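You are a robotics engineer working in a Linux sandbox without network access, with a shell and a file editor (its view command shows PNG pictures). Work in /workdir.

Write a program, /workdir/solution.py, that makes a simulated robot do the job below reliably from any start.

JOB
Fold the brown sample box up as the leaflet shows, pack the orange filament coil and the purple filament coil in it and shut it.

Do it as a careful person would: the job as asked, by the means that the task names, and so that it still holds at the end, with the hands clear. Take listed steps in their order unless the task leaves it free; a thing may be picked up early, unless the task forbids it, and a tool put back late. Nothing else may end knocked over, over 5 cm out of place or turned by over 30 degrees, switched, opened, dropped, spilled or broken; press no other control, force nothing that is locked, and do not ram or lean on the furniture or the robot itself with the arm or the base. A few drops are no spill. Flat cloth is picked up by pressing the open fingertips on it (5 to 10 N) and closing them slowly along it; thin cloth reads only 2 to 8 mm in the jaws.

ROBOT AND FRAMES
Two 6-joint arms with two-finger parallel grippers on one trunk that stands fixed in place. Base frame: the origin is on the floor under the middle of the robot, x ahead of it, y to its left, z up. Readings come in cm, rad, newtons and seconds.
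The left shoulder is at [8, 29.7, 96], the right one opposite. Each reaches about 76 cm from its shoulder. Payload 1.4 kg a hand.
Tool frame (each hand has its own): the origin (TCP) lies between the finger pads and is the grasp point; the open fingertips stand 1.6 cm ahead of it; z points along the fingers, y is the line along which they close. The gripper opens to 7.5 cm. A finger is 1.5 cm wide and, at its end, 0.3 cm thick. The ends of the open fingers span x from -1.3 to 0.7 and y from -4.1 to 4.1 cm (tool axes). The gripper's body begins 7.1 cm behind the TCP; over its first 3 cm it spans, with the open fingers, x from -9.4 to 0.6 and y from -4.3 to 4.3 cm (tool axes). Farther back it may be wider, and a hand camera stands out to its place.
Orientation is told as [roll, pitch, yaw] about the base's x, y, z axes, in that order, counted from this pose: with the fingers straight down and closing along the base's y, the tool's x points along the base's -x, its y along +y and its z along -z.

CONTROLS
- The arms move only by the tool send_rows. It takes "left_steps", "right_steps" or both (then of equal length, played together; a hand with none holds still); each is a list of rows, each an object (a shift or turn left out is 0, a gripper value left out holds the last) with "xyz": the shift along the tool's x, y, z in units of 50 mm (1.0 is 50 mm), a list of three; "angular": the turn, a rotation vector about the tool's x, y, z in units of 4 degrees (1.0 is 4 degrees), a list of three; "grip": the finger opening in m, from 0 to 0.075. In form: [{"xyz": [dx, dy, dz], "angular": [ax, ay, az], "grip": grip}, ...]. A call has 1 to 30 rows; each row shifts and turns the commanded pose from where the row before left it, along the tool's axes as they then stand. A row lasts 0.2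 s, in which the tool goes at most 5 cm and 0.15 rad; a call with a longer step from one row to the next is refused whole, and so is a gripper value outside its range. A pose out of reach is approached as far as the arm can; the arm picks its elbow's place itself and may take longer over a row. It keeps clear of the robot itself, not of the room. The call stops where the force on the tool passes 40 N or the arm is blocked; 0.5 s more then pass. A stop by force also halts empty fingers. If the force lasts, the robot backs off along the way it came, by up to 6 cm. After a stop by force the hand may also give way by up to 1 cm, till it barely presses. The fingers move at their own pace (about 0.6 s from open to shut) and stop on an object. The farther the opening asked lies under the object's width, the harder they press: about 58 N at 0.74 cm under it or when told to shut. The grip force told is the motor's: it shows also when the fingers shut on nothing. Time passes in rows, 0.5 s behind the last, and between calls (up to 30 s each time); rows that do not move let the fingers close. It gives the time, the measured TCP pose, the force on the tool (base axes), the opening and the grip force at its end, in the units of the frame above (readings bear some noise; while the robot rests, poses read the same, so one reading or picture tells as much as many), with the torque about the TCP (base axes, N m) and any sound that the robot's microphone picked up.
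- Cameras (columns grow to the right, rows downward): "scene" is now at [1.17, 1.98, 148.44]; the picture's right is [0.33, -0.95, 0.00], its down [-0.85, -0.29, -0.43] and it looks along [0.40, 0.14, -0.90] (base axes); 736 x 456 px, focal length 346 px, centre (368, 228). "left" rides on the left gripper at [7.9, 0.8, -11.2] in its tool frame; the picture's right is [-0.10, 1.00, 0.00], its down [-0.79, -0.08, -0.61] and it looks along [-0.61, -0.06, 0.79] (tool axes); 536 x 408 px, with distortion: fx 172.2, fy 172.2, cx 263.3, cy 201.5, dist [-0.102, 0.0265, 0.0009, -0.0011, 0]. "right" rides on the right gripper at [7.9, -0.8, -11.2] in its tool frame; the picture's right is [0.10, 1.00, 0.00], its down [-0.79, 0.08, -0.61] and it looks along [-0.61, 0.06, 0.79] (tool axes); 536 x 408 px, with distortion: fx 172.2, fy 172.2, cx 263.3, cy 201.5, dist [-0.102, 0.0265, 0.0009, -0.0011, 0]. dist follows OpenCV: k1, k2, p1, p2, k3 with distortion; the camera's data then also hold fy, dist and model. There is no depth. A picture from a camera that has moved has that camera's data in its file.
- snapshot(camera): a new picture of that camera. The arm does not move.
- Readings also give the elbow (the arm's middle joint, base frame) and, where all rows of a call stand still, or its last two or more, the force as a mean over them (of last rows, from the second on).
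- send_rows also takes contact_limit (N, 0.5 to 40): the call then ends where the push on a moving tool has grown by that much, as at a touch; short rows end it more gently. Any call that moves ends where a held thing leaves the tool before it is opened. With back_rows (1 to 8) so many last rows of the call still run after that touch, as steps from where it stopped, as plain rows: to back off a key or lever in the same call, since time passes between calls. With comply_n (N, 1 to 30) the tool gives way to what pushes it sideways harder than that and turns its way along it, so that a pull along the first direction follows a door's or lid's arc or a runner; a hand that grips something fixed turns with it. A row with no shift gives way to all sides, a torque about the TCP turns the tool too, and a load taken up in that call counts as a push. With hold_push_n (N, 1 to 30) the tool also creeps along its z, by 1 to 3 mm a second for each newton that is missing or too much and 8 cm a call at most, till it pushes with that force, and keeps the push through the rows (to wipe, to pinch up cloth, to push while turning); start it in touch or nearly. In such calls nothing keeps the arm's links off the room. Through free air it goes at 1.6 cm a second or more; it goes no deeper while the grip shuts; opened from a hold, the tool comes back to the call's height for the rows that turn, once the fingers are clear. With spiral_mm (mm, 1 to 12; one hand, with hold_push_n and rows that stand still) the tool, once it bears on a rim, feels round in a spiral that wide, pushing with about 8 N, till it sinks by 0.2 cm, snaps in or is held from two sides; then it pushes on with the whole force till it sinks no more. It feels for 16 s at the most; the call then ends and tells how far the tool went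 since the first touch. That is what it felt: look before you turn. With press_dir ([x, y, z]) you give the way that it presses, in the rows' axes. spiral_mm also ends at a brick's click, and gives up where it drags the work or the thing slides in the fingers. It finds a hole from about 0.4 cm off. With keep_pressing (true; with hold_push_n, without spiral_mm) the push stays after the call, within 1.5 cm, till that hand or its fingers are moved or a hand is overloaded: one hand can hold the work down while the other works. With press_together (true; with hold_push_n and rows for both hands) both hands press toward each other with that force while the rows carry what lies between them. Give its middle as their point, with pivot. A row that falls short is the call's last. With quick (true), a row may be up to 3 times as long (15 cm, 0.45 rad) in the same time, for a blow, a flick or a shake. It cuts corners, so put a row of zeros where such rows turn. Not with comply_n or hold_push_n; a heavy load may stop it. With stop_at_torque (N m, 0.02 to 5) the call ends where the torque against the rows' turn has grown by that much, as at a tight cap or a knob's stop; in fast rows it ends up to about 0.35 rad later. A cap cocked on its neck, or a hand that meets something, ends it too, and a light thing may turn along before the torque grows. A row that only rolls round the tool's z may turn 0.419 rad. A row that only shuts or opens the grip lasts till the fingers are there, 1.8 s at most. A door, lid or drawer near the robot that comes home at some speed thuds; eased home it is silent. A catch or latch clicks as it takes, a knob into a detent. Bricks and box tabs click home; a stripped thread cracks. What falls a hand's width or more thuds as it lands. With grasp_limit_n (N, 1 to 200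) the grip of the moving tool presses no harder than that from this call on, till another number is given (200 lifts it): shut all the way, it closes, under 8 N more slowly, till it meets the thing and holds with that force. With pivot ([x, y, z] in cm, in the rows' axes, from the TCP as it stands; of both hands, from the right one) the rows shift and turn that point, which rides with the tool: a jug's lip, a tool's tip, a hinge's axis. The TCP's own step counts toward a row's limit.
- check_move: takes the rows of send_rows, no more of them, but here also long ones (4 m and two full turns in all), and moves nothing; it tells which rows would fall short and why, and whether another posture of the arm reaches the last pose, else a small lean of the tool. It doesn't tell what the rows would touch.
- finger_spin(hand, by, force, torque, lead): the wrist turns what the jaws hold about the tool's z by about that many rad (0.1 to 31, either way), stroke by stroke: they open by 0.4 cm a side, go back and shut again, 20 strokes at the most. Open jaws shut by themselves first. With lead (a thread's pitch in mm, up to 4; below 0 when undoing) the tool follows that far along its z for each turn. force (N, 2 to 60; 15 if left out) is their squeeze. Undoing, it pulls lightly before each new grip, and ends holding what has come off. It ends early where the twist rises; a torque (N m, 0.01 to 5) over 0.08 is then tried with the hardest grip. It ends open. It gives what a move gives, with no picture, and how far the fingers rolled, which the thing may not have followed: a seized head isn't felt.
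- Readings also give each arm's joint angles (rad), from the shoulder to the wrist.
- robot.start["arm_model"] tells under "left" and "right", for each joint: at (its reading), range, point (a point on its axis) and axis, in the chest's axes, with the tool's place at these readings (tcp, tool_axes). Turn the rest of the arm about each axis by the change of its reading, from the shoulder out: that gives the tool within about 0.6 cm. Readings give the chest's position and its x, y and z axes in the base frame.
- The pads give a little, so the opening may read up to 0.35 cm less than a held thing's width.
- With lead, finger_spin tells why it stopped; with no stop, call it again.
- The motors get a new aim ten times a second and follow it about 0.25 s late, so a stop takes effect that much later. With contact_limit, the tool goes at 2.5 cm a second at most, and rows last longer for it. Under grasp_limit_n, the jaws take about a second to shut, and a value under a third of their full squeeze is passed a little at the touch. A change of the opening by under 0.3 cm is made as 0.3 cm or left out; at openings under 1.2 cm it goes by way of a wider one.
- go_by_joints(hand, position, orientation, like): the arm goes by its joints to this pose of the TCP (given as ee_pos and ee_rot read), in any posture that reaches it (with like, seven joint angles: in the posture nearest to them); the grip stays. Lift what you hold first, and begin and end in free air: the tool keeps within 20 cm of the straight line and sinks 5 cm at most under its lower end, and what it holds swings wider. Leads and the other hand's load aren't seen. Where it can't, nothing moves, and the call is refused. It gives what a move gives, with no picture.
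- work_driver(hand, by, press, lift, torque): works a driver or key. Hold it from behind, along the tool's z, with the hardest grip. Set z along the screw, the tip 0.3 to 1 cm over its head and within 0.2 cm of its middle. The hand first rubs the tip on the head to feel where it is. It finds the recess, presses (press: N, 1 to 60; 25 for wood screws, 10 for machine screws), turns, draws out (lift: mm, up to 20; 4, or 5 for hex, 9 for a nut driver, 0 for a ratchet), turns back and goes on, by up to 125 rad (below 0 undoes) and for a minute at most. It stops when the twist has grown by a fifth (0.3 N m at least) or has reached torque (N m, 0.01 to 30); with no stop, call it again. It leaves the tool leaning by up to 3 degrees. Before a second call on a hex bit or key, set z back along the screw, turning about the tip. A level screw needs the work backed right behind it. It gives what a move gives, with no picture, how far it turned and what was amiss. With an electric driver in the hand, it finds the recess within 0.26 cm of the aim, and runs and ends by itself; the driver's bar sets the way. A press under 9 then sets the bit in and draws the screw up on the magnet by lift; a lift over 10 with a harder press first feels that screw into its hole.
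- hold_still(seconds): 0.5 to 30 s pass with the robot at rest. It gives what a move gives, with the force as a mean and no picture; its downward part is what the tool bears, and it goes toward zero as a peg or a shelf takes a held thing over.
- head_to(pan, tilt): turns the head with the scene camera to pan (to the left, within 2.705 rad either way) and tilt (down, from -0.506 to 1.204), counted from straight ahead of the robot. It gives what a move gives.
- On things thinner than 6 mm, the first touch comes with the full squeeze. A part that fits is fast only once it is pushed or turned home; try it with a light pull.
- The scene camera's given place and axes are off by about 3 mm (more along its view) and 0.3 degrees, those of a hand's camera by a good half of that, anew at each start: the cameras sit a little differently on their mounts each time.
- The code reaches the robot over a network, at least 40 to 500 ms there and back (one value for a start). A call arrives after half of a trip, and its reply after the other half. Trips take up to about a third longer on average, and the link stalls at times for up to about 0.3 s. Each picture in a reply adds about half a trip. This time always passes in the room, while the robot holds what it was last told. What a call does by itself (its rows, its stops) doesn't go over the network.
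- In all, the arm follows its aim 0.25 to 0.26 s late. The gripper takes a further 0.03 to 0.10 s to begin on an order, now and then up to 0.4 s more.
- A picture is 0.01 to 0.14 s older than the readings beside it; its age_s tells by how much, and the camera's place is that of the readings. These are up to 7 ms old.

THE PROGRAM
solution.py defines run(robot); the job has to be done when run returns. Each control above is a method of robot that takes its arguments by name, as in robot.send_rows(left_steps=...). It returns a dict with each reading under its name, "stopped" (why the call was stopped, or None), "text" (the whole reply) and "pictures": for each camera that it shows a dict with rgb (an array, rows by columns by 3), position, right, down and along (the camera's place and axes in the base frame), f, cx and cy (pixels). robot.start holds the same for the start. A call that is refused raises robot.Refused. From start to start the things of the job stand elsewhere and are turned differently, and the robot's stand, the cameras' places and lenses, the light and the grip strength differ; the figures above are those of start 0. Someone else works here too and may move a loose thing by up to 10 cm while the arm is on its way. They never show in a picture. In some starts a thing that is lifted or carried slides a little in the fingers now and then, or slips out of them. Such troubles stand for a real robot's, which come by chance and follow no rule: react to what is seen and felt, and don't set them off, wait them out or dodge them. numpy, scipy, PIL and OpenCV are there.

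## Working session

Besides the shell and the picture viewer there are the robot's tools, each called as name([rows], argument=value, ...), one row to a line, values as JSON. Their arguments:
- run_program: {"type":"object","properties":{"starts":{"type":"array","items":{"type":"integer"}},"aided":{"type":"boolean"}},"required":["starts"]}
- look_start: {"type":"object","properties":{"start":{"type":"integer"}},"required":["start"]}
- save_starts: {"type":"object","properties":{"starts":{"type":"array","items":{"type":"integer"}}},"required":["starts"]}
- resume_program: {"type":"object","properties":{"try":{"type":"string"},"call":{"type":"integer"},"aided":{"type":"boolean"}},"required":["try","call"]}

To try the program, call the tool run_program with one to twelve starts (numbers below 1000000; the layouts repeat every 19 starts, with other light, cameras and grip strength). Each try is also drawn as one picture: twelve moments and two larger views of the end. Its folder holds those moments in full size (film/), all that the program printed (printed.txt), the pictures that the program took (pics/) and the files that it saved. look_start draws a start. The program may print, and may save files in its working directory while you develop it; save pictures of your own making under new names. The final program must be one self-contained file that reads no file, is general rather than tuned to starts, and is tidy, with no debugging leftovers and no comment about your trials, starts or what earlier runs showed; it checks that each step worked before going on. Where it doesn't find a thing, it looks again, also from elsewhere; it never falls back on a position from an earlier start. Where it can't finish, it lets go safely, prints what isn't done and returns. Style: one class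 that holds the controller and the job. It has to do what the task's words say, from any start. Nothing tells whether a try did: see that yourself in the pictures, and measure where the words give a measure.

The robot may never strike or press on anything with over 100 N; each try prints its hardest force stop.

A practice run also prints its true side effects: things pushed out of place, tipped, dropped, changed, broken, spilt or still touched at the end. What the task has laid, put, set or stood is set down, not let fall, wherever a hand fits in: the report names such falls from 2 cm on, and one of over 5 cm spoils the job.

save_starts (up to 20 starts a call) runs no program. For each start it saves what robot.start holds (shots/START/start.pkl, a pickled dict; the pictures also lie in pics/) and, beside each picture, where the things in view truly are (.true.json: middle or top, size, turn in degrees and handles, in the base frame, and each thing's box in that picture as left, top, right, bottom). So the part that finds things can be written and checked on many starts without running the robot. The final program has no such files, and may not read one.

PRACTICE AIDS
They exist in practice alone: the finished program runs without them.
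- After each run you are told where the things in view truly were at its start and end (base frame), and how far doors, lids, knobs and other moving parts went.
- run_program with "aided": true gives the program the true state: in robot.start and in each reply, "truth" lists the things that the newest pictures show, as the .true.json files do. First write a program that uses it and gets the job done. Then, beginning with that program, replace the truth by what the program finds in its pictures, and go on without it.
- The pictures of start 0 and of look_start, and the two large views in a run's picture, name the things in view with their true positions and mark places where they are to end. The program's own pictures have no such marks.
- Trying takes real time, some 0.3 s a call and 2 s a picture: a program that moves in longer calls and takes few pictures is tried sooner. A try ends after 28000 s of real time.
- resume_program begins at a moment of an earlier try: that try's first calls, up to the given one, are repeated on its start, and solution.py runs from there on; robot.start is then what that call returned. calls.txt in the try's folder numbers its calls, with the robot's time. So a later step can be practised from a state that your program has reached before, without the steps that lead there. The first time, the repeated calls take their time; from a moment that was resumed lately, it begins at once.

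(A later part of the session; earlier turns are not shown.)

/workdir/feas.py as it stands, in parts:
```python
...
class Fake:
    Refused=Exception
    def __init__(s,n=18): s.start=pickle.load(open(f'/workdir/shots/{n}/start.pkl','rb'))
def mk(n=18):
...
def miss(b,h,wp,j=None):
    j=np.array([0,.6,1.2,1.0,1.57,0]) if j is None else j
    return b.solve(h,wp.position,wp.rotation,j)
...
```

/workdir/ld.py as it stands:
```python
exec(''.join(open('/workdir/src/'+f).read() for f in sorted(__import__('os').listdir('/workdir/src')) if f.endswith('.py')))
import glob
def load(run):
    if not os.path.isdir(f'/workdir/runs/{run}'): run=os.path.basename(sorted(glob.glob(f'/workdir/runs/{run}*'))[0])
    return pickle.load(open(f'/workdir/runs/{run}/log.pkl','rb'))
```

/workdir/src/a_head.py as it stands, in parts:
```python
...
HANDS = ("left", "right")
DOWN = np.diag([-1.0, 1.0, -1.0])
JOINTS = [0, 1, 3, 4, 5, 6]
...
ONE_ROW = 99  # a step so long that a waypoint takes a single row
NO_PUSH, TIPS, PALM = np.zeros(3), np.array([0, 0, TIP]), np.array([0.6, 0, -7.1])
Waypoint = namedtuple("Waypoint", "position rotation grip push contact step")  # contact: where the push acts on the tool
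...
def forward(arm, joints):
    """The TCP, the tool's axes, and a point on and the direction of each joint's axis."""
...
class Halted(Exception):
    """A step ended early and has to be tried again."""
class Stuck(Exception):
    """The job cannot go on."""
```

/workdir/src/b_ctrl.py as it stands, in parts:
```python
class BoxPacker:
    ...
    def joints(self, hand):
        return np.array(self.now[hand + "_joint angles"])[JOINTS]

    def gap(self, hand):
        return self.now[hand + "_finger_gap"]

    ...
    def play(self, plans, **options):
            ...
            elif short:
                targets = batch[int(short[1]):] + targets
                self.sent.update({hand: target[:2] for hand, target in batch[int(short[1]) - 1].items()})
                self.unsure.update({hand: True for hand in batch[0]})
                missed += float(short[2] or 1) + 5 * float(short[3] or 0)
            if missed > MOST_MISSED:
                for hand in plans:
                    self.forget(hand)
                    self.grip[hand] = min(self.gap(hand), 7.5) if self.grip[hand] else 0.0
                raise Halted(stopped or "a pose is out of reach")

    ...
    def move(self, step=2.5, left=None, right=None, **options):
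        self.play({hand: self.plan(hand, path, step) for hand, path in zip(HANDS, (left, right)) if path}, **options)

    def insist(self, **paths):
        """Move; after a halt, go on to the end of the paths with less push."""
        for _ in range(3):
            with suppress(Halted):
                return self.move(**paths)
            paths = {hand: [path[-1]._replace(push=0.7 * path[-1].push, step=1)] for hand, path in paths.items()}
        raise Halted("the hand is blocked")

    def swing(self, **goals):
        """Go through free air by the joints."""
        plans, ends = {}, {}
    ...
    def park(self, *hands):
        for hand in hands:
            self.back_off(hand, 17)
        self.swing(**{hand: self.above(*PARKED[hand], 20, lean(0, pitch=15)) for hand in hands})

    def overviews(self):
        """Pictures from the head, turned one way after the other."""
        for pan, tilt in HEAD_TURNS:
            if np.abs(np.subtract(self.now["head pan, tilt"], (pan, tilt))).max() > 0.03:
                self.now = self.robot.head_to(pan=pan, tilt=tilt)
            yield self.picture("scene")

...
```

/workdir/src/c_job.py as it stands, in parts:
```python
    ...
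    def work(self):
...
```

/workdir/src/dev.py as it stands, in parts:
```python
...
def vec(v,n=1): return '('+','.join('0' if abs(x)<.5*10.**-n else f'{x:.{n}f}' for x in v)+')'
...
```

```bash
            return np.linalg.norm(spot - self.coils[colour]) + 8 * crowded

        self.find_coils(*COILS)
        spot = min((np.array([x, y]) for x in np.arange(self.table.near + 6, 58) for y in np.arange(self.table.right + 3.5, 0)), key=cost)
        pitch = self.take_coil(colour)
        bearing, least = self.reaching(spot)
        self.move(right=[self.on_coil(spot, bearing, max(pitch, least), 3)])
        self.set_coil(spot, bearing, max(pitch, least), 0)
        self.find_coils(*COILS)

    def clear_coils(self):
        self.find_coils(*COILS)
        for colour in COILS:
            with suppress(Stuck):
                self.achieve("", lambda: self.room(self.coils[colour]) > -0.3, lambda: self.put_aside(colour), tries=3)

    def off_middle(self, colour):
        """Where a coil lies, in (u, v) from its place in the box."""
        return self.local([*self.coils[colour], TABLE])[:2] - COIL_PLACE

    def check_coil(self, colour, base):
        """From over the box, see where this coil has got to."""
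        camera = self.picture("right")
        self.track("right", camera)
        middle = find_coil(self.rectified("right", camera), colour, base)
        if middle is None:
            self.find_coils(colour)
        else:
            self.coils[colour] = middle

    def centre_coil(self, colour, base):
        """Push a coil that lies in the box to the middle, from within its ring."""
        off = self.off_middle(colour)
        path = [(off, 9, 2.5), (off, base + 0.6, 1.5), (-2.9 * unit(off), base + 0.6, 0.6), (np.zeros(2), base + 1, 1), (np.zeros(2), 10, 2.5)]
        points = [self.at((*(COIL_PLACE + place), height), lean(0, pitch=20), 0, step=step) for place, height, step in path]
        self.swing(right=points[0])
        self.move(right=points[1:])
        self.check_coil(colour, base)

    def pack_coil(self, colour, base):
        if np.abs(self.off_middle(colour)).max() < 4:
            return self.centre_coil(colour, base)
        try:
            pitch = self.take_coil(colour)
            self.move(right=[self.on_coil(self.coils[colour], self.reaching(self.coils[colour])[0], pitch, 10)])
            self.swing(right=self.on_coil(self.point(*COIL_PLACE, 0)[:2], self.state[2], pitch, 10))
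            self.check_grasp("right", 1.1, 2.6)
            self.look("right")
        except Halted:
            if 1.1 < self.gap("right") < 2.6 and self.grip["right"] == 0:
                back = (self.coils[colour], *self.reaching(self.coils[colour]))
                self.swing(right=self.on_coil(*back, 10))
                self.set_coil(*back, 0)
            raise
        middle = self.point(*COIL_PLACE, 0)[:2]
        self.move(right=[self.on_coil(middle, self.state[2], pitch, 8)])
        self.set_coil(middle, self.state[2], pitch, base)
        self.check_coil(colour, base)

    # ---- the job ----

    def lay_out(self):
        """Find the things, learn the arms' errors from the blank, and choose where the box is worked."""
        self.state[BOX] = 40, 10, 0
        self.table = find_table(self.locate(np.arange(-180, 180, 3)))
        self.near_x = max(38, self.table.near + 8.5)
        self.far_x = np.clip(self.table.far - 17, 33, self.near_x)
        self.front_place = (max(38, self.table.near + 7), 8, 0)
        self.lid_place = (self.front_place[0], 6, 0)
        x, y = np.clip(self.state[:2] - [3, 0], [30, 8], [42, 22])
        for k in range(2):
            self.swing(left=self.above(x, y + 12 + 3 * k, 10 - 4 * k, lean(-10 - 40 * k, -30, 15 + 20 * k), 0),
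                       right=self.above(x, y - 22 - 3 * k, 14 - 3 * k, lean(30 + 30 * k, 60, 30 + 10 * k), 0))
            for hand in HANDS:
                self.track(hand, self.picture(hand))
        self.back_off("left")
        self.clear_coils()
        place = (self.far_x, 19, 0)
        self.achieve("the blank cannot be brought within reach", lambda: self.off_place(place) < 2.5,
                     lambda: self.bring_box(place, 2.5))

    def fold_up(self):
        far, near = (self.far_x, 10, 0), (self.near_x, 10, 0)
        ears = [("ear", side, 1) for side in (-1, 1)]
        self.raise_panel("inner", 37, 45, (self.far_x, 19, 0), (self.far_x, 16, 0))
        for side in (1, -1):
            self.raise_side(side)
        self.clear_coils()
        self.fold_ears()
        self.fold_front()
        with suppress(Stuck):
            self.achieve("", lambda: min(map(self.fold, ears)) >= 86, self.tuck_ears, {ear: (80, 7) for ear in ears}, 2)
        self.raise_panel("flap", 64, 72, far, far)
        self.raise_panel(("wing", 1), 86, 88, far, near)
        self.raise_panel(("wing", -1), 86, 88, near, near)
        self.achieve("the back wall does not come up", lambda: self.fold("back") > 22, self.raise_back, {"back": (25, 5)})

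    def pack(self):
        self.find_coils(*COILS)
        for level, colour in enumerate(sorted(COILS, key=lambda colour: self.coils[colour][0])):
            self.achieve(f"the {colour} coil is not in the box", lambda: np.abs(self.off_middle(colour)).max() < 1.2,
                         lambda: self.pack_coil(colour, CARD + level * COIL_HEIGHT), tries=7)

    def shut(self):
        self.achieve("the lid does not stay shut", lambda: self.fold("lid") + self.fold("back") > 168, self.close_lid,
                     {"back": (50, 8), "lid": (35, 10), "flap": (70, 6)})

    def work(self):
        stages = [("laying out the blank", self.lay_out), ("folding the box", self.fold_up),
                  ("packing the coils", self.pack), ("shutting the box", self.shut)]
        try:
            while stages:
                stages[0][1]()
                stages.pop(0)
        except (Stuck, Halted, self.robot.Refused) as trouble:
            print(f"Not done: {', '.join(name for name, _ in stages)} ({trouble}).")
        with suppress(Halted, self.robot.Refused):
            self.park(*HANDS)
E
python3 - <<'E'
s=open('/workdir/src/a_head.py').read()
s=s.replace('''def lean(yaw, towards=0.0, tilt=0.0):
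    """The upright tool turned by yaw (0: its camera on the -u side), its fingers then tilted towards a bearing."""
    return yawed(towards) @ about([0, -1, 0], tilt) @ yawed(yaw - towards) @ DOWN
''','''def lean(yaw, towards=0.0, tilt=0.0, pitch=0.0):
    """The upright tool turned by yaw (0: its camera on the -u side), its fingers then tilted towards a bearing,
    and last pitched away from its camera."""
    return yawed(towards) @ about([0, -1, 0], tilt) @ yawed(yaw - towards) @ DOWN @ about([0, -1, 0], pitch)


def raised(waypoint, height):
    return waypoint._replace(position=waypoint.position + [0, 0, height])


def inner_face(front, top, total, radius):
    """A place (v, w) on the outside of the inner wall; total is the top's and the inner wall's fold."""
    return ([-8.15, CARD / 2] + polar(5.81, 180 - front) + polar(0.68, 180 - front - top)
            + polar(radius, 180 - front - total) + polar(CARD / 2, 270 - front - total))


def lid_face(back, lid, radius, flap=None):
    """A place (v, w) just outside the lid or, if its fold is given, the flap."""
    point, angle = [8.15, CARD / 2] + polar(5.82, back), back + lid
    if flap is not None:
        point, angle = point + polar(15.32, angle), angle + flap
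    return point + polar(radius, angle) + polar(CARD / 2 + 0.3, angle - 90)
''')
s=s.replace('''def steps(start''','''def bearing_of(vector):
    return np.degrees(np.arctan2(vector[1], vector[0]))


def steps(start''')
s=s.replace('''EMPTY = 0.12''','''COIL_PLACE = np.array([0, 0.4])  # where the coils are to lie in the box
EAR_IN = 62  # an ear that is folded this far lets the wall behind it come up
EMPTY = 0.12''')
open('/workdir/src/a_head.py','w').write(s)
s=open('/workdir/src/c_job.py').read()
s=s.replace("np.degrees(np.arctan2(span[1], span[0]))","bearing_of(span)")
open('/workdir/src/c_job.py','w').write(s)
s=open('/workdir/src/b_ctrl.py').read()
s=s.replace('''    def see(self, name):
        return self.track(name, self.picture(name))

''','').replace("lean(0) @ about([0, 1, 0], -15)","lean(0, pitch=15)")
s=s.replace("        self.table = None\n","        self.table = self.near_x = self.far_x = self.front_place = self.lid_place = None\n")
open('/workdir/src/b_ctrl.py','w').write(s)
s=open('/workdir/src/dev.py').read()
s=s.replace("KEEP=('clicks',)","KEEP=('clicks','wary','table','near_x','far_x','front_place','lid_place','coils','meant')")
s=s.replace("a=plans[h][-1].aside; q=","a=plans[h][-1].contact[1]; q=")
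a=s.index("    def look(s,*a,**k):"); b=s.index("    def tips(")
s=s[:a]+'''    def achieve(s,aim,done,step,*a,**k):
        def traced():
            try: step()
            except Halted as e:
                fr=[f.name for f in traceback.extract_tb(e.__traceback__) if f.name not in('traced','<lambda>','play','move')]
                s.p(f'HALT {s.n}',' '.join(fr),':',str(e)[:70]); raise
        try: BoxPacker.achieve(s,aim,done,traced,*a,**k)
        except Stuck as e: s.p(f'STUCK {s.n} {e}'); raise
        s.p(f"DONE {s.n} t={s.now['clock']:.0f}",aim[:32],'|',s.truth_text())
    def check_coil(s,c,base):
        BoxPacker.check_coil(s,c,base); s.coil_text(c)
    def take_coil(s,c):
        try: return BoxPacker.take_coil(s,c)
        finally: s.coil_text(c)
    def find_coils(s,*cs):
        BoxPacker.find_coils(s,*cs)
        for c in cs: s.coil_text(c)
    def coil_text(s,c):
        t=s.T.get(c+' filament coil'); s.p(f'#{s.n} coil',c,vec(s.coils[c]),'true',t and (t['centre'],t['tilt']))
'''+s[b:]
a=s.index("    def probe("); b=s.index("    def restore(")
s=s[:a]+s[b:]
s=s.replace("    try: experiment(d)\n","    try: experiment(d); d.p('END',d.n,d.now['clock'])\n")
open('/workdir/src/dev.py','w').write(s)
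E
cat > exp.py <<'E'
def experiment(d):
    d.work()
E
cat > st.sh <<'E'
for r in runs/$1*; do echo == $r; grep -E "^(HALT|STUCK|END)|click" $r/trace.txt | cut -c1-170; grep -E "^DONE" $r/trace.txt | tail -n 1 | cut -c1-210; grep -A60 Traceback $r/trace.txt | tail -n 6 | cut -c1-200; done
E
cat build.sh; sh build.sh; python3 -m pyflakes solution.py 2>/dev/null | head
```

```text
#!/bin/sh
cd /workdir; cat src/a_head.py src/b_ctrl.py src/c_job.py src/dev.py exp.py > solution.py; python3 -m py_compile solution.py
```

```bash
cd /workdir && python3 - <<'E'
s=open('src/b_ctrl.py').read()
s=s.replace('''                    self.grip[hand] = min(self.gap(hand), 7.5) if self.grip[hand] else 0.0
''','''                    if self.grip[hand] or self.now[hand + "_grip_force"] < 15:
                        self.grip[hand] = min(self.gap(hand), 7.5)
''')
s=s.replace('''            with suppress(Halted):
                if rise[2] > 1:
                    self.move(**{hand: [Waypoint(position + part * rise, rotation, grip, NO_PUSH, TIPS, 1.5)
                                        for part in (0.02, 0.05, 0.1, 1)]})
                break
''','''            with suppress(Halted):
                if rise[2] > 1:
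                    path = [Waypoint(position + part * rise, rotation, grip, NO_PUSH, TIPS, step)
                            for part, step in ((0.02, ONE_ROW), (0.04, ONE_ROW), (0.06, ONE_ROW), (0.1, ONE_ROW), (1, 2))]
                    self.move(**{hand: path}, grasp_limit_n=200)
                break
''')
open('src/b_ctrl.py','w').write(s)
s=open('src/c_job.py').read()
s=s.replace('''            if middle is None:
                self.find_coils(colour)
                continue
            self.coils[colour] = middle
            if np.linalg.norm(middle - aim) < 3:
                break
''','''            if middle is None and self.wary:
                raise Halted("the coil is not where it was")
            self.coils[colour] = aim if middle is None else middle
            if np.linalg.norm(self.coils[colour] - aim) < 3:
                break
''')
s=s.replace('''                self.set_coil(*back, 0)
            raise
''','''                self.set_coil(*back, 0)
            self.find_coils(colour)
            raise
''')
open('src/c_job.py','w').write(s)
E
cat > dry.py <<'E'
from ld import *
import collections
class Fake:
    class Refused(Exception): pass
    def __init__(s,n): s.start=pickle.load(open(f'/workdir/shots/{n}/start.pkl','rb')); s.now=dict(s.start); s.t=0; s.n=0
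    def reply(s):
        b=s.b; r=dict(s.now,stopped=None,text='',clock=s.t); s.n+=1
        for h in HANDS:
            j=np.zeros(7); j[JOINTS]=b.aim[h]; r[h+'_joint angles']=j; r[h+'_finger_gap']=b.grip[h]
            p,R=forward(b.arms[h],b.aim[h])[:2]; r[h+'_ee_pos']=p; r[h+'_ee_rot']=Rotation.from_matrix(R@DOWN).as_euler('xyz')
        s.now=r; return r
    def send_rows(s,**k): s.t+=.8+.2*len(k.get('left_steps') or k['right_steps']); return s.reply()
    def go_by_joints(s,**k): s.t+=1; return s.reply()
    def hold_still(s,seconds): s.t+=seconds; return s.reply()
    def head_to(s,pan,tilt): s.now['head pan, tilt']=[pan,tilt]; return s.reply()
    def snapshot(s,camera): s.n+=1; return s.start
class Dry(BoxPacker):
    def track(s,name,cam): return .9 if not s.table is None else BoxPacker.track(s,name,cam) if name=='scene' else .9
    def locate(s,t):
        if s.table is None: return BoxPacker.locate(s,t)
        print('   LOCATE',traceback.format_exc()[-300:]); raise Stuck('x')
    def check_grasp(s,*a): pass
    def find_coils(s,*c):
        if not s.coils: BoxPacker.find_coils(s,*c)
        s.park('right')
    def lock_inner(s): s.clicks=2; BoxPacker.lock_inner(s)
    def take_coil(s,c):
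        s.wary=False; s.cur=c; keep=globals()['find_coil']; globals()['find_coil']=lambda *a:None
        try: return BoxPacker.take_coil(s,c)
        finally: globals()['find_coil']=keep
    def set_coil(s,m,b,p,base):
        if base==0: print('   put',s.cur,vec(s.coils[s.cur]),'->',vec(m),p)
        s.coils[s.cur]=np.array(m); BoxPacker.set_coil(s,m,b,p,base)
    def check_coil(s,*a): pass
    def review(s,name,angle,*a): BoxPacker.review(s,name,angle+(5 if angle<22 else 0),*a)
    def play(s,plans,**k):
        for h,rows in plans.items():
            m=max(r.miss for r in rows)
            if m>.5:
                f=[f.name for f in traceback.extract_stack() if f.name not in('move','insist','play','<lambda>','swing','through')][-1]; s.miss[f+h[0]]=max(s.miss[f+h[0]],round(m,1))
        BoxPacker.play(s,plans,**k)
for n in (map(int,sys.argv[1:]) if len(sys.argv)>1 else range(19)):
    f=Fake(n); b=Dry(f); f.b=b; b.miss=collections.defaultdict(float); b.work()
    print(n,f'far {b.far_x:.0f} near {b.near_x:.0f} front {b.front_place[0]:.0f} t={f.t:.0f} n={f.n}',{k:float(v) for k,v in b.miss.items()})
E
time python3 dry.py 2>&1 | cut -c1-260; python3 - <<'E'
exec(open('/workdir/ld.py').read())
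import collections
for run in ('065_start12','065_start13','065_start35','065_start31','065_start16'):
    g=[e['reply'][h+'_finger_gap'] for e in load(run) if e['call']=='send_rows' for h in HANDS if e['grip'][h]==0]
    print(run,sorted(collections.Counter(round(x*25)/25 for x in g if x<.6).items()))
E
```

```text
   put orange (30.9,-7.0) -> (29.4,-14.6) 15
0 far 38 near 38 front 38 t=740 n=343 {'bendl': 2.4, 'twist_earr': 0.9}
1 far 38 near 38 front 38 t=713 n=326 {'bendl': 2.4}
2 far 38 near 38 front 38 t=717 n=328 {'bendl': 2.4, 'twist_earr': 0.9}
   put orange (29.4,-21.4) -> (30.3,-26.6) 15
3 far 34 near 38 front 38 t=738 n=340 {'bendl': 1.8}
   put orange (33.0,2.0) -> (29.1,-14.6) 15
4 far 36 near 38 front 38 t=743 n=340 {'bendl': 2.1}
5 far 38 near 38 front 38 t=712 n=326 {'bendl': 2.4, 'twist_earr': 0.9}
   put purple (45.0,-15.1) -> (51.7,-15.5) 15
6 far 34 near 38 front 38 t=744 n=344 {'bendl': 1.7, 'twist_earr': 0.9}
7 far 38 near 38 front 38 t=713 n=326 {'bendl': 2.4, 'twist_earr': 0.9}
   put orange (42.3,-19.0) -> (40.7,-21.6) 15
8 far 38 near 38 front 38 t=734 n=339 {'bendl': 2.4}
   put orange (39.0,-9.7) -> (50.9,-14.3) 15
Not done: laying out the blank, folding the box, packing the coils, shutting the box (the blank cannot be brought within reach).
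9 far 38 near 38 front 38 t=179 n=125 {}
   put orange (46.5,-18.4) -> (51.7,-15.5) 15
10 far 38 near 38 front 38 t=743 n=343 {'bendl': 2.4}
11 far 38 near 38 front 38 t=711 n=326 {'bendl': 2.4, 'twist_earr': 0.9}
12 far 38 near 38 front 38 t=712 n=326 {'bendl': 2.4}
   put orange (48.3,-18.7) -> (50.6,-20.2) 15
13 far 42 near 42 front 41 t=750 n=345 {'bendl': 3.6, 'twist_earr': 1.5}
   put orange (44.1,-12.7) -> (50.7,-19.6) 15
14 far 41 near 41 front 40 t=738 n=341 {'bendl': 3.0, 'twist_earr': 0.9}
   put orange (43.2,-16.0) -> (42.3,-21.2) 15
15 far 42 near 42 front 40 t=735 n=339 {'bendl': 3.1, 'twist_earr': 1.3}
16 far 38 near 38 front 38 t=713 n=330 {'bendl': 2.4, 'twist_earr': 0.9}
17 far 38 near 38 front 38 t=712 n=326 {'bendl': 2.4, 'twist_earr': 0.9}
18 far 36 near 38 front 38 t=717 n=331 {'bendl': 2.0}
065_start12 [(0.0, 261), (0.2, 4), (0.24, 35), (0.28, 3), (0.32, 3), (0.4, 1)]
065_start13 [(0.0, 136), (0.2, 4), (0.24, 29), (0.28, 1), (0.32, 1), (0.56, 1)]
065_start35 [(0.0, 140), (0.16, 1), (0.2, 27), (0.24, 1), (0.28, 4), (0.32, 3)]
065_start31 [(0.0, 140), (0.2, 26), (0.24, 4), (0.28, 5), (0.32, 2), (0.4, 1)]
065_start16 [(0.0, 110), (0.24, 10)]
real	1m22.577s
user	1m34.969s
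sys	0m0.672s
```

```bash
cd /workdir && ls && wc -l src/*.py && cat build.sh && cat exp.py && cat src/dev.py
```

```text
__pycache__
an.py
build.sh
c_job_033.py
c_job_034.py
c_job_046.py
c_job_049.py
c_job_054.py
c_job_056.py
cal.pkl
cal.py
cal2.pkl
cal2.py
cal3.py
det.py
det2.py
dry.py
exp.py
exp_026.py
exp_029.py
exp_033.py
exp_038.py
exp_039.py
exp_044.py
exp_046.py
exp_047.py
exp_050.py
exp_052.py
exp_054.py
exp_056.py
exp_base.py
f2.py
f3.py
f4.py
f5.py
f6.py
f7.py
feas.py
fr.py
geo.py
kin.py
lag.py
lay.py
ld.py
lib0.py
lib1.py
lk.sh
mont.py
oor.py
outl.py
pics
runs
shots
solution.py
src
src_065
st.sh
start0
t1.py
tab.py
top.py
tr.py
tr.sh
trk.py
v
vis0.py
  418 src/a_head.py
  406 src/b_ctrl.py
  767 src/c_job.py
  115 src/dev.py
 1706 total
#!/bin/sh
cd /workdir; cat src/a_head.py src/b_ctrl.py src/c_job.py src/dev.py exp.py > solution.py; python3 -m py_compile solution.py
def experiment(d):
    d.work()


# ================= development harness =================
import pickle, time, sys, os, traceback
np.set_printoptions(precision=2, suppress=True, linewidth=220)
TN={'front wall':'front','wall top':'top','inner wall':'inner','back wall':'back','lid':'lid','lid flap':'flap','left side':('side',-1),'right side':('side',1),'left lid wing':('wing',-1),'right lid wing':('wing',1),'left back ear':('ear',-1,1),'right back ear':('ear',1,1),'left front ear':('ear',-1,-1),'right front ear':('ear',1,-1)}
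def short(n):
    if isinstance(n,str): return n
    return {'side':'S','wing':'W','ear':'E'}[n[0]]+'nf'[n[1]>0]+('FB'[n[2]>0] if len(n)>2 else '')
def vec(v,n=1): return '('+','.join('0' if abs(x)<.5*10.**-n else f'{x:.{n}f}' for x in v)+')'
def true_box(truth):
    now={t['name']:t for t in truth}
    if 'brown sample box' not in now: return None
    b=now['brown sample box']; c=np.array(b['centre']); num=0
    for nm,p in(('lid',None),('front wall',(0,-8.15)),('back wall',(0,8.15)),('left side',(-7.65,0)),('right side',(7.65,0))):
        t=now.get('brown sample box '+nm)
        if t and p: d=np.array(t['pivot'])-c; num+=complex(d[0],d[1])*complex(p[0],-p[1])
    yaw=np.degrees(np.angle(num)) if abs(num)>100 else b['yaw']
    return np.array([c[0],c[1],yaw]),b['tilt'],c[2]
RESUME=None
START=int((re.findall(r'start(\d+)',os.getcwd()) or [0])[-1])
class Spy:
    def __init__(s,robot,dev): s._r=robot; s._d=dev; s.start=robot.start; s.Refused=robot.Refused
    def __getattr__(s,name):
        def call(**kw):
            d=s._d
            if name=='snapshot': d.mark()
            r=getattr(s._r,name)(**kw); d.got(name,kw,r); return r
        return call
class Dev(BoxPacker):
    verbose=True; use_truth=False; KEEP=('clicks','wary','table','near_x','far_x','front_place','lid_place','coils','meant')
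    def __init__(s,robot):
        s.log=[]; s.T={}; s.tb=None; s.n=0; s.out=open('trace.txt','w',buffering=1); s.fits=[]; s.seen_now=set()
        spy=Spy(robot,s)
        if RESUME:
            log=pickle.load(open(f'/workdir/runs/{RESUME[0]}/log.pkl','rb')); spy.start={**log[0]['reply'],**robot.start}; spy.start['chest position']=log[0]['reply']['chest position']
        BoxPacker.__init__(s,spy); s.got('start',{},spy.start); s.n=0
        if RESUME: s.restore(log,RESUME[1]); s.p('RESUMED',RESUME,'ee diff',[vec(np.subtract(robot.start[h+'_ee_pos'],s.now[h+'_ee_pos']),2) for h in HANDS if h+'_ee_pos' in robot.start]); s.got('start',{},robot.start)
    def mark(s): pass
    def got(s,name,kw,r):
        if name not in('snapshot','check_move','start'): s.n+=1
        elif name=='snapshot': s.n+=1
        s.log.append(dict(call=name,n=s.n,kw=kw,reply=r,state=s.state.copy(),cov=s.cov.copy(),aim=dict(s.aim),sent=dict(s.sent),lead=dict(s.lead),grip=dict(s.grip),push=dict(s.push),bias=dict(s.bias),extra={k:pickle.loads(pickle.dumps(getattr(s,k))) for k in getattr(s,'KEEP',()) if hasattr(s,k)}))
        if 'truth' in r:
            s.seen_now=set()
            for t in r['truth']:
                k=TN.get(t['name'][17:],t['name']); s.T[k]=t; s.seen_now.add(k)
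            s.tb=true_box(r['truth']) or s.tb
        for l in r.get('text','').split('\n'):
            if l and not l.startswith(('left_','right_','left joints','right joints','clock','chest','head','taken','stops so far')): s.p('   TEXT',l.replace('out of reach, approached as far as the arm can','OOR').replace('the commanded pose is now the measured one','CMD=MEAS')[:260])
    def p(s,*a): print(*a,file=s.out)
    def truth_text(s):
        if s.tb is None: return ''
        return ' '.join(f"{short(k)}={s.T[k]['now']:.0f}{'' if k in s.seen_now else '?'}" for k in NAMES if k in s.T and abs(s.T[k]['now'])>2.5)+f" | box{vec(s.tb[0])}"+(f" tilt{s.tb[1]}" if s.tb[1] else '')
    def play(s,plans,**kw):
        miss=max(r.miss for rows in plans.values() for r in rows)
        try: BoxPacker.play(s,plans,**kw); ok=None
        except Halted as e: ok=e
        t=f"#{s.n} t={s.now['clock']:.0f} "
        for h in plans:
            p,R=s.aimed(h); F=np.array(s.now[h+'_contact_force'])@yawed(s.state[2]); a=plans[h][-1].contact[1]; q=s.local(p+R@[0,a,TIP])
            t+=f"{h[0].upper()}{vec(q)} d{vec(s.tip(h,a)-q)} F{vec(F,0)} g{s.now[h+'_finger_gap']:.1f} "
        s.p(t+(f'MISS {miss:.1f} ' if miss>.3 else '')+s.truth_text())
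        if ok: raise ok
    def track(s,name,cam,*a,**k):
        t0=time.process_time(); before=s.state.copy(); s.fit=None; sh=BoxPacker.track(s,name,cam,*a,**k)
        s.p(f"#{s.n} see {name} share {sh:.2f} ({time.process_time()-t0:.1f}s) est",' '.join(f"{short(k)}={a:.0f}" for k,a in zip(NAMES,s.state[FOLDS]) if abs(a)>1.5),vec(s.state[:3]),'TRUE',s.truth_text())
        if s.fit is not None: cv2.imwrite(f'fit_{s.n:03d}_{name}.jpg',draw_fit(s.fit),[1,92])
        return sh
    def take_truth(s,folds=True):
        s.state[BOX]=s.tb[0]; s.cov[BOX,:]=0; s.cov[:,BOX]=0; s.cov[BOX,BOX]=np.diag([.05,.05,.3])**2
        for k in NAMES:
            if folds and k in s.seen_now: s.expect(k,s.T[k]['now'],.5)
    def achieve(s,aim,done,step,*a,**k):
        def traced():
            try: step()
            except Halted as e:
                fr=[f.name for f in traceback.extract_tb(e.__traceback__) if f.name not in('traced','<lambda>','play','move')]
                s.p(f'HALT {s.n}',' '.join(fr),':',str(e)[:70]); raise
        try: BoxPacker.achieve(s,aim,done,traced,*a,**k)
        except Stuck as e: s.p(f'STUCK {s.n} {e}'); raise
        s.p(f"DONE {s.n} t={s.now['clock']:.0f}",aim[:32],'|',s.truth_text())
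    def check_coil(s,c,base):
        BoxPacker.check_coil(s,c,base); s.coil_text(c)
    def take_coil(s,c):
        try: return BoxPacker.take_coil(s,c)
        finally: s.coil_text(c)
    def find_coils(s,*cs):
        BoxPacker.find_coils(s,*cs)
        for c in cs: s.coil_text(c)
    def coil_text(s,c):
        t=s.T.get(c+' filament coil'); s.p(f'#{s.n} coil',c,vec(s.coils[c]),'true',t and (t['centre'],t['tilt']))
    def tips(s,tag,hand='left'):
        g=s.now[hand+'_finger_gap']; sh=0; s.p('     ',tag,vec(s.tip(hand,-g/2)-sh),vec(s.tip(hand,g/2)-sh),'grip',s.now[hand+'_grip_force'],'T',vec(np.array(s.now[hand+'_wrist_torque'])@yawed(s.state[2]),2))
    def restore(s,log,n):
        i=max(i for i,e in enumerate(log) if e['n']==n); e=log[min(i+1,len(log)-1)]
        s.arms=log[0]['arms']; s.state,s.cov=e['state'],e['cov']; e=log[i]; s.aim,s.sent,s.lead,s.grip,s.push,s.bias=e['aim'],e['sent'],e['lead'],e['grip'],e['push'],e['bias']
        for k,v in e['extra'].items(): setattr(s,k,v)
        for e in log[:i+1]:
            if 'clock' in e['reply']: s.now=e['reply']
            for t in e['reply'].get('truth',[]): s.T[TN.get(t['name'][17:],t['name'])]=t
        s.unsure={h:False for h in HANDS}; s.n=n; s.log=[dict(e,reply={**e['reply'],'pictures':{}}) for e in log[:i+1]]; s.tb=true_box(list(s.T.values()))
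    def save(s):
        s.log[0]['arms']=s.arms; pickle.dump(s.log,open('log.pkl','wb'))
def draw_fit(fit,sc=1.5):
    cam,state,e,off,w=fit
    im=cv2.resize(cam.rgb[...,::-1],None,fx=sc,fy=sc,interpolation=cv2.INTER_CUBIC)
    for p,n,o,k in zip(e.pixel,e.normal,off,w):
        cv2.circle(im,tuple(((p+.5)*sc).astype(int).tolist()),1,(0,255,0) if k>.4 else (0,0,255),-1)
    return im
def run(robot):
    d=Dev(robot)
    try: experiment(d); d.p('END',d.n,d.now['clock'])
    except Exception: d.p(traceback.format_exc()); print('EXCEPTION')
    finally: d.save()
```

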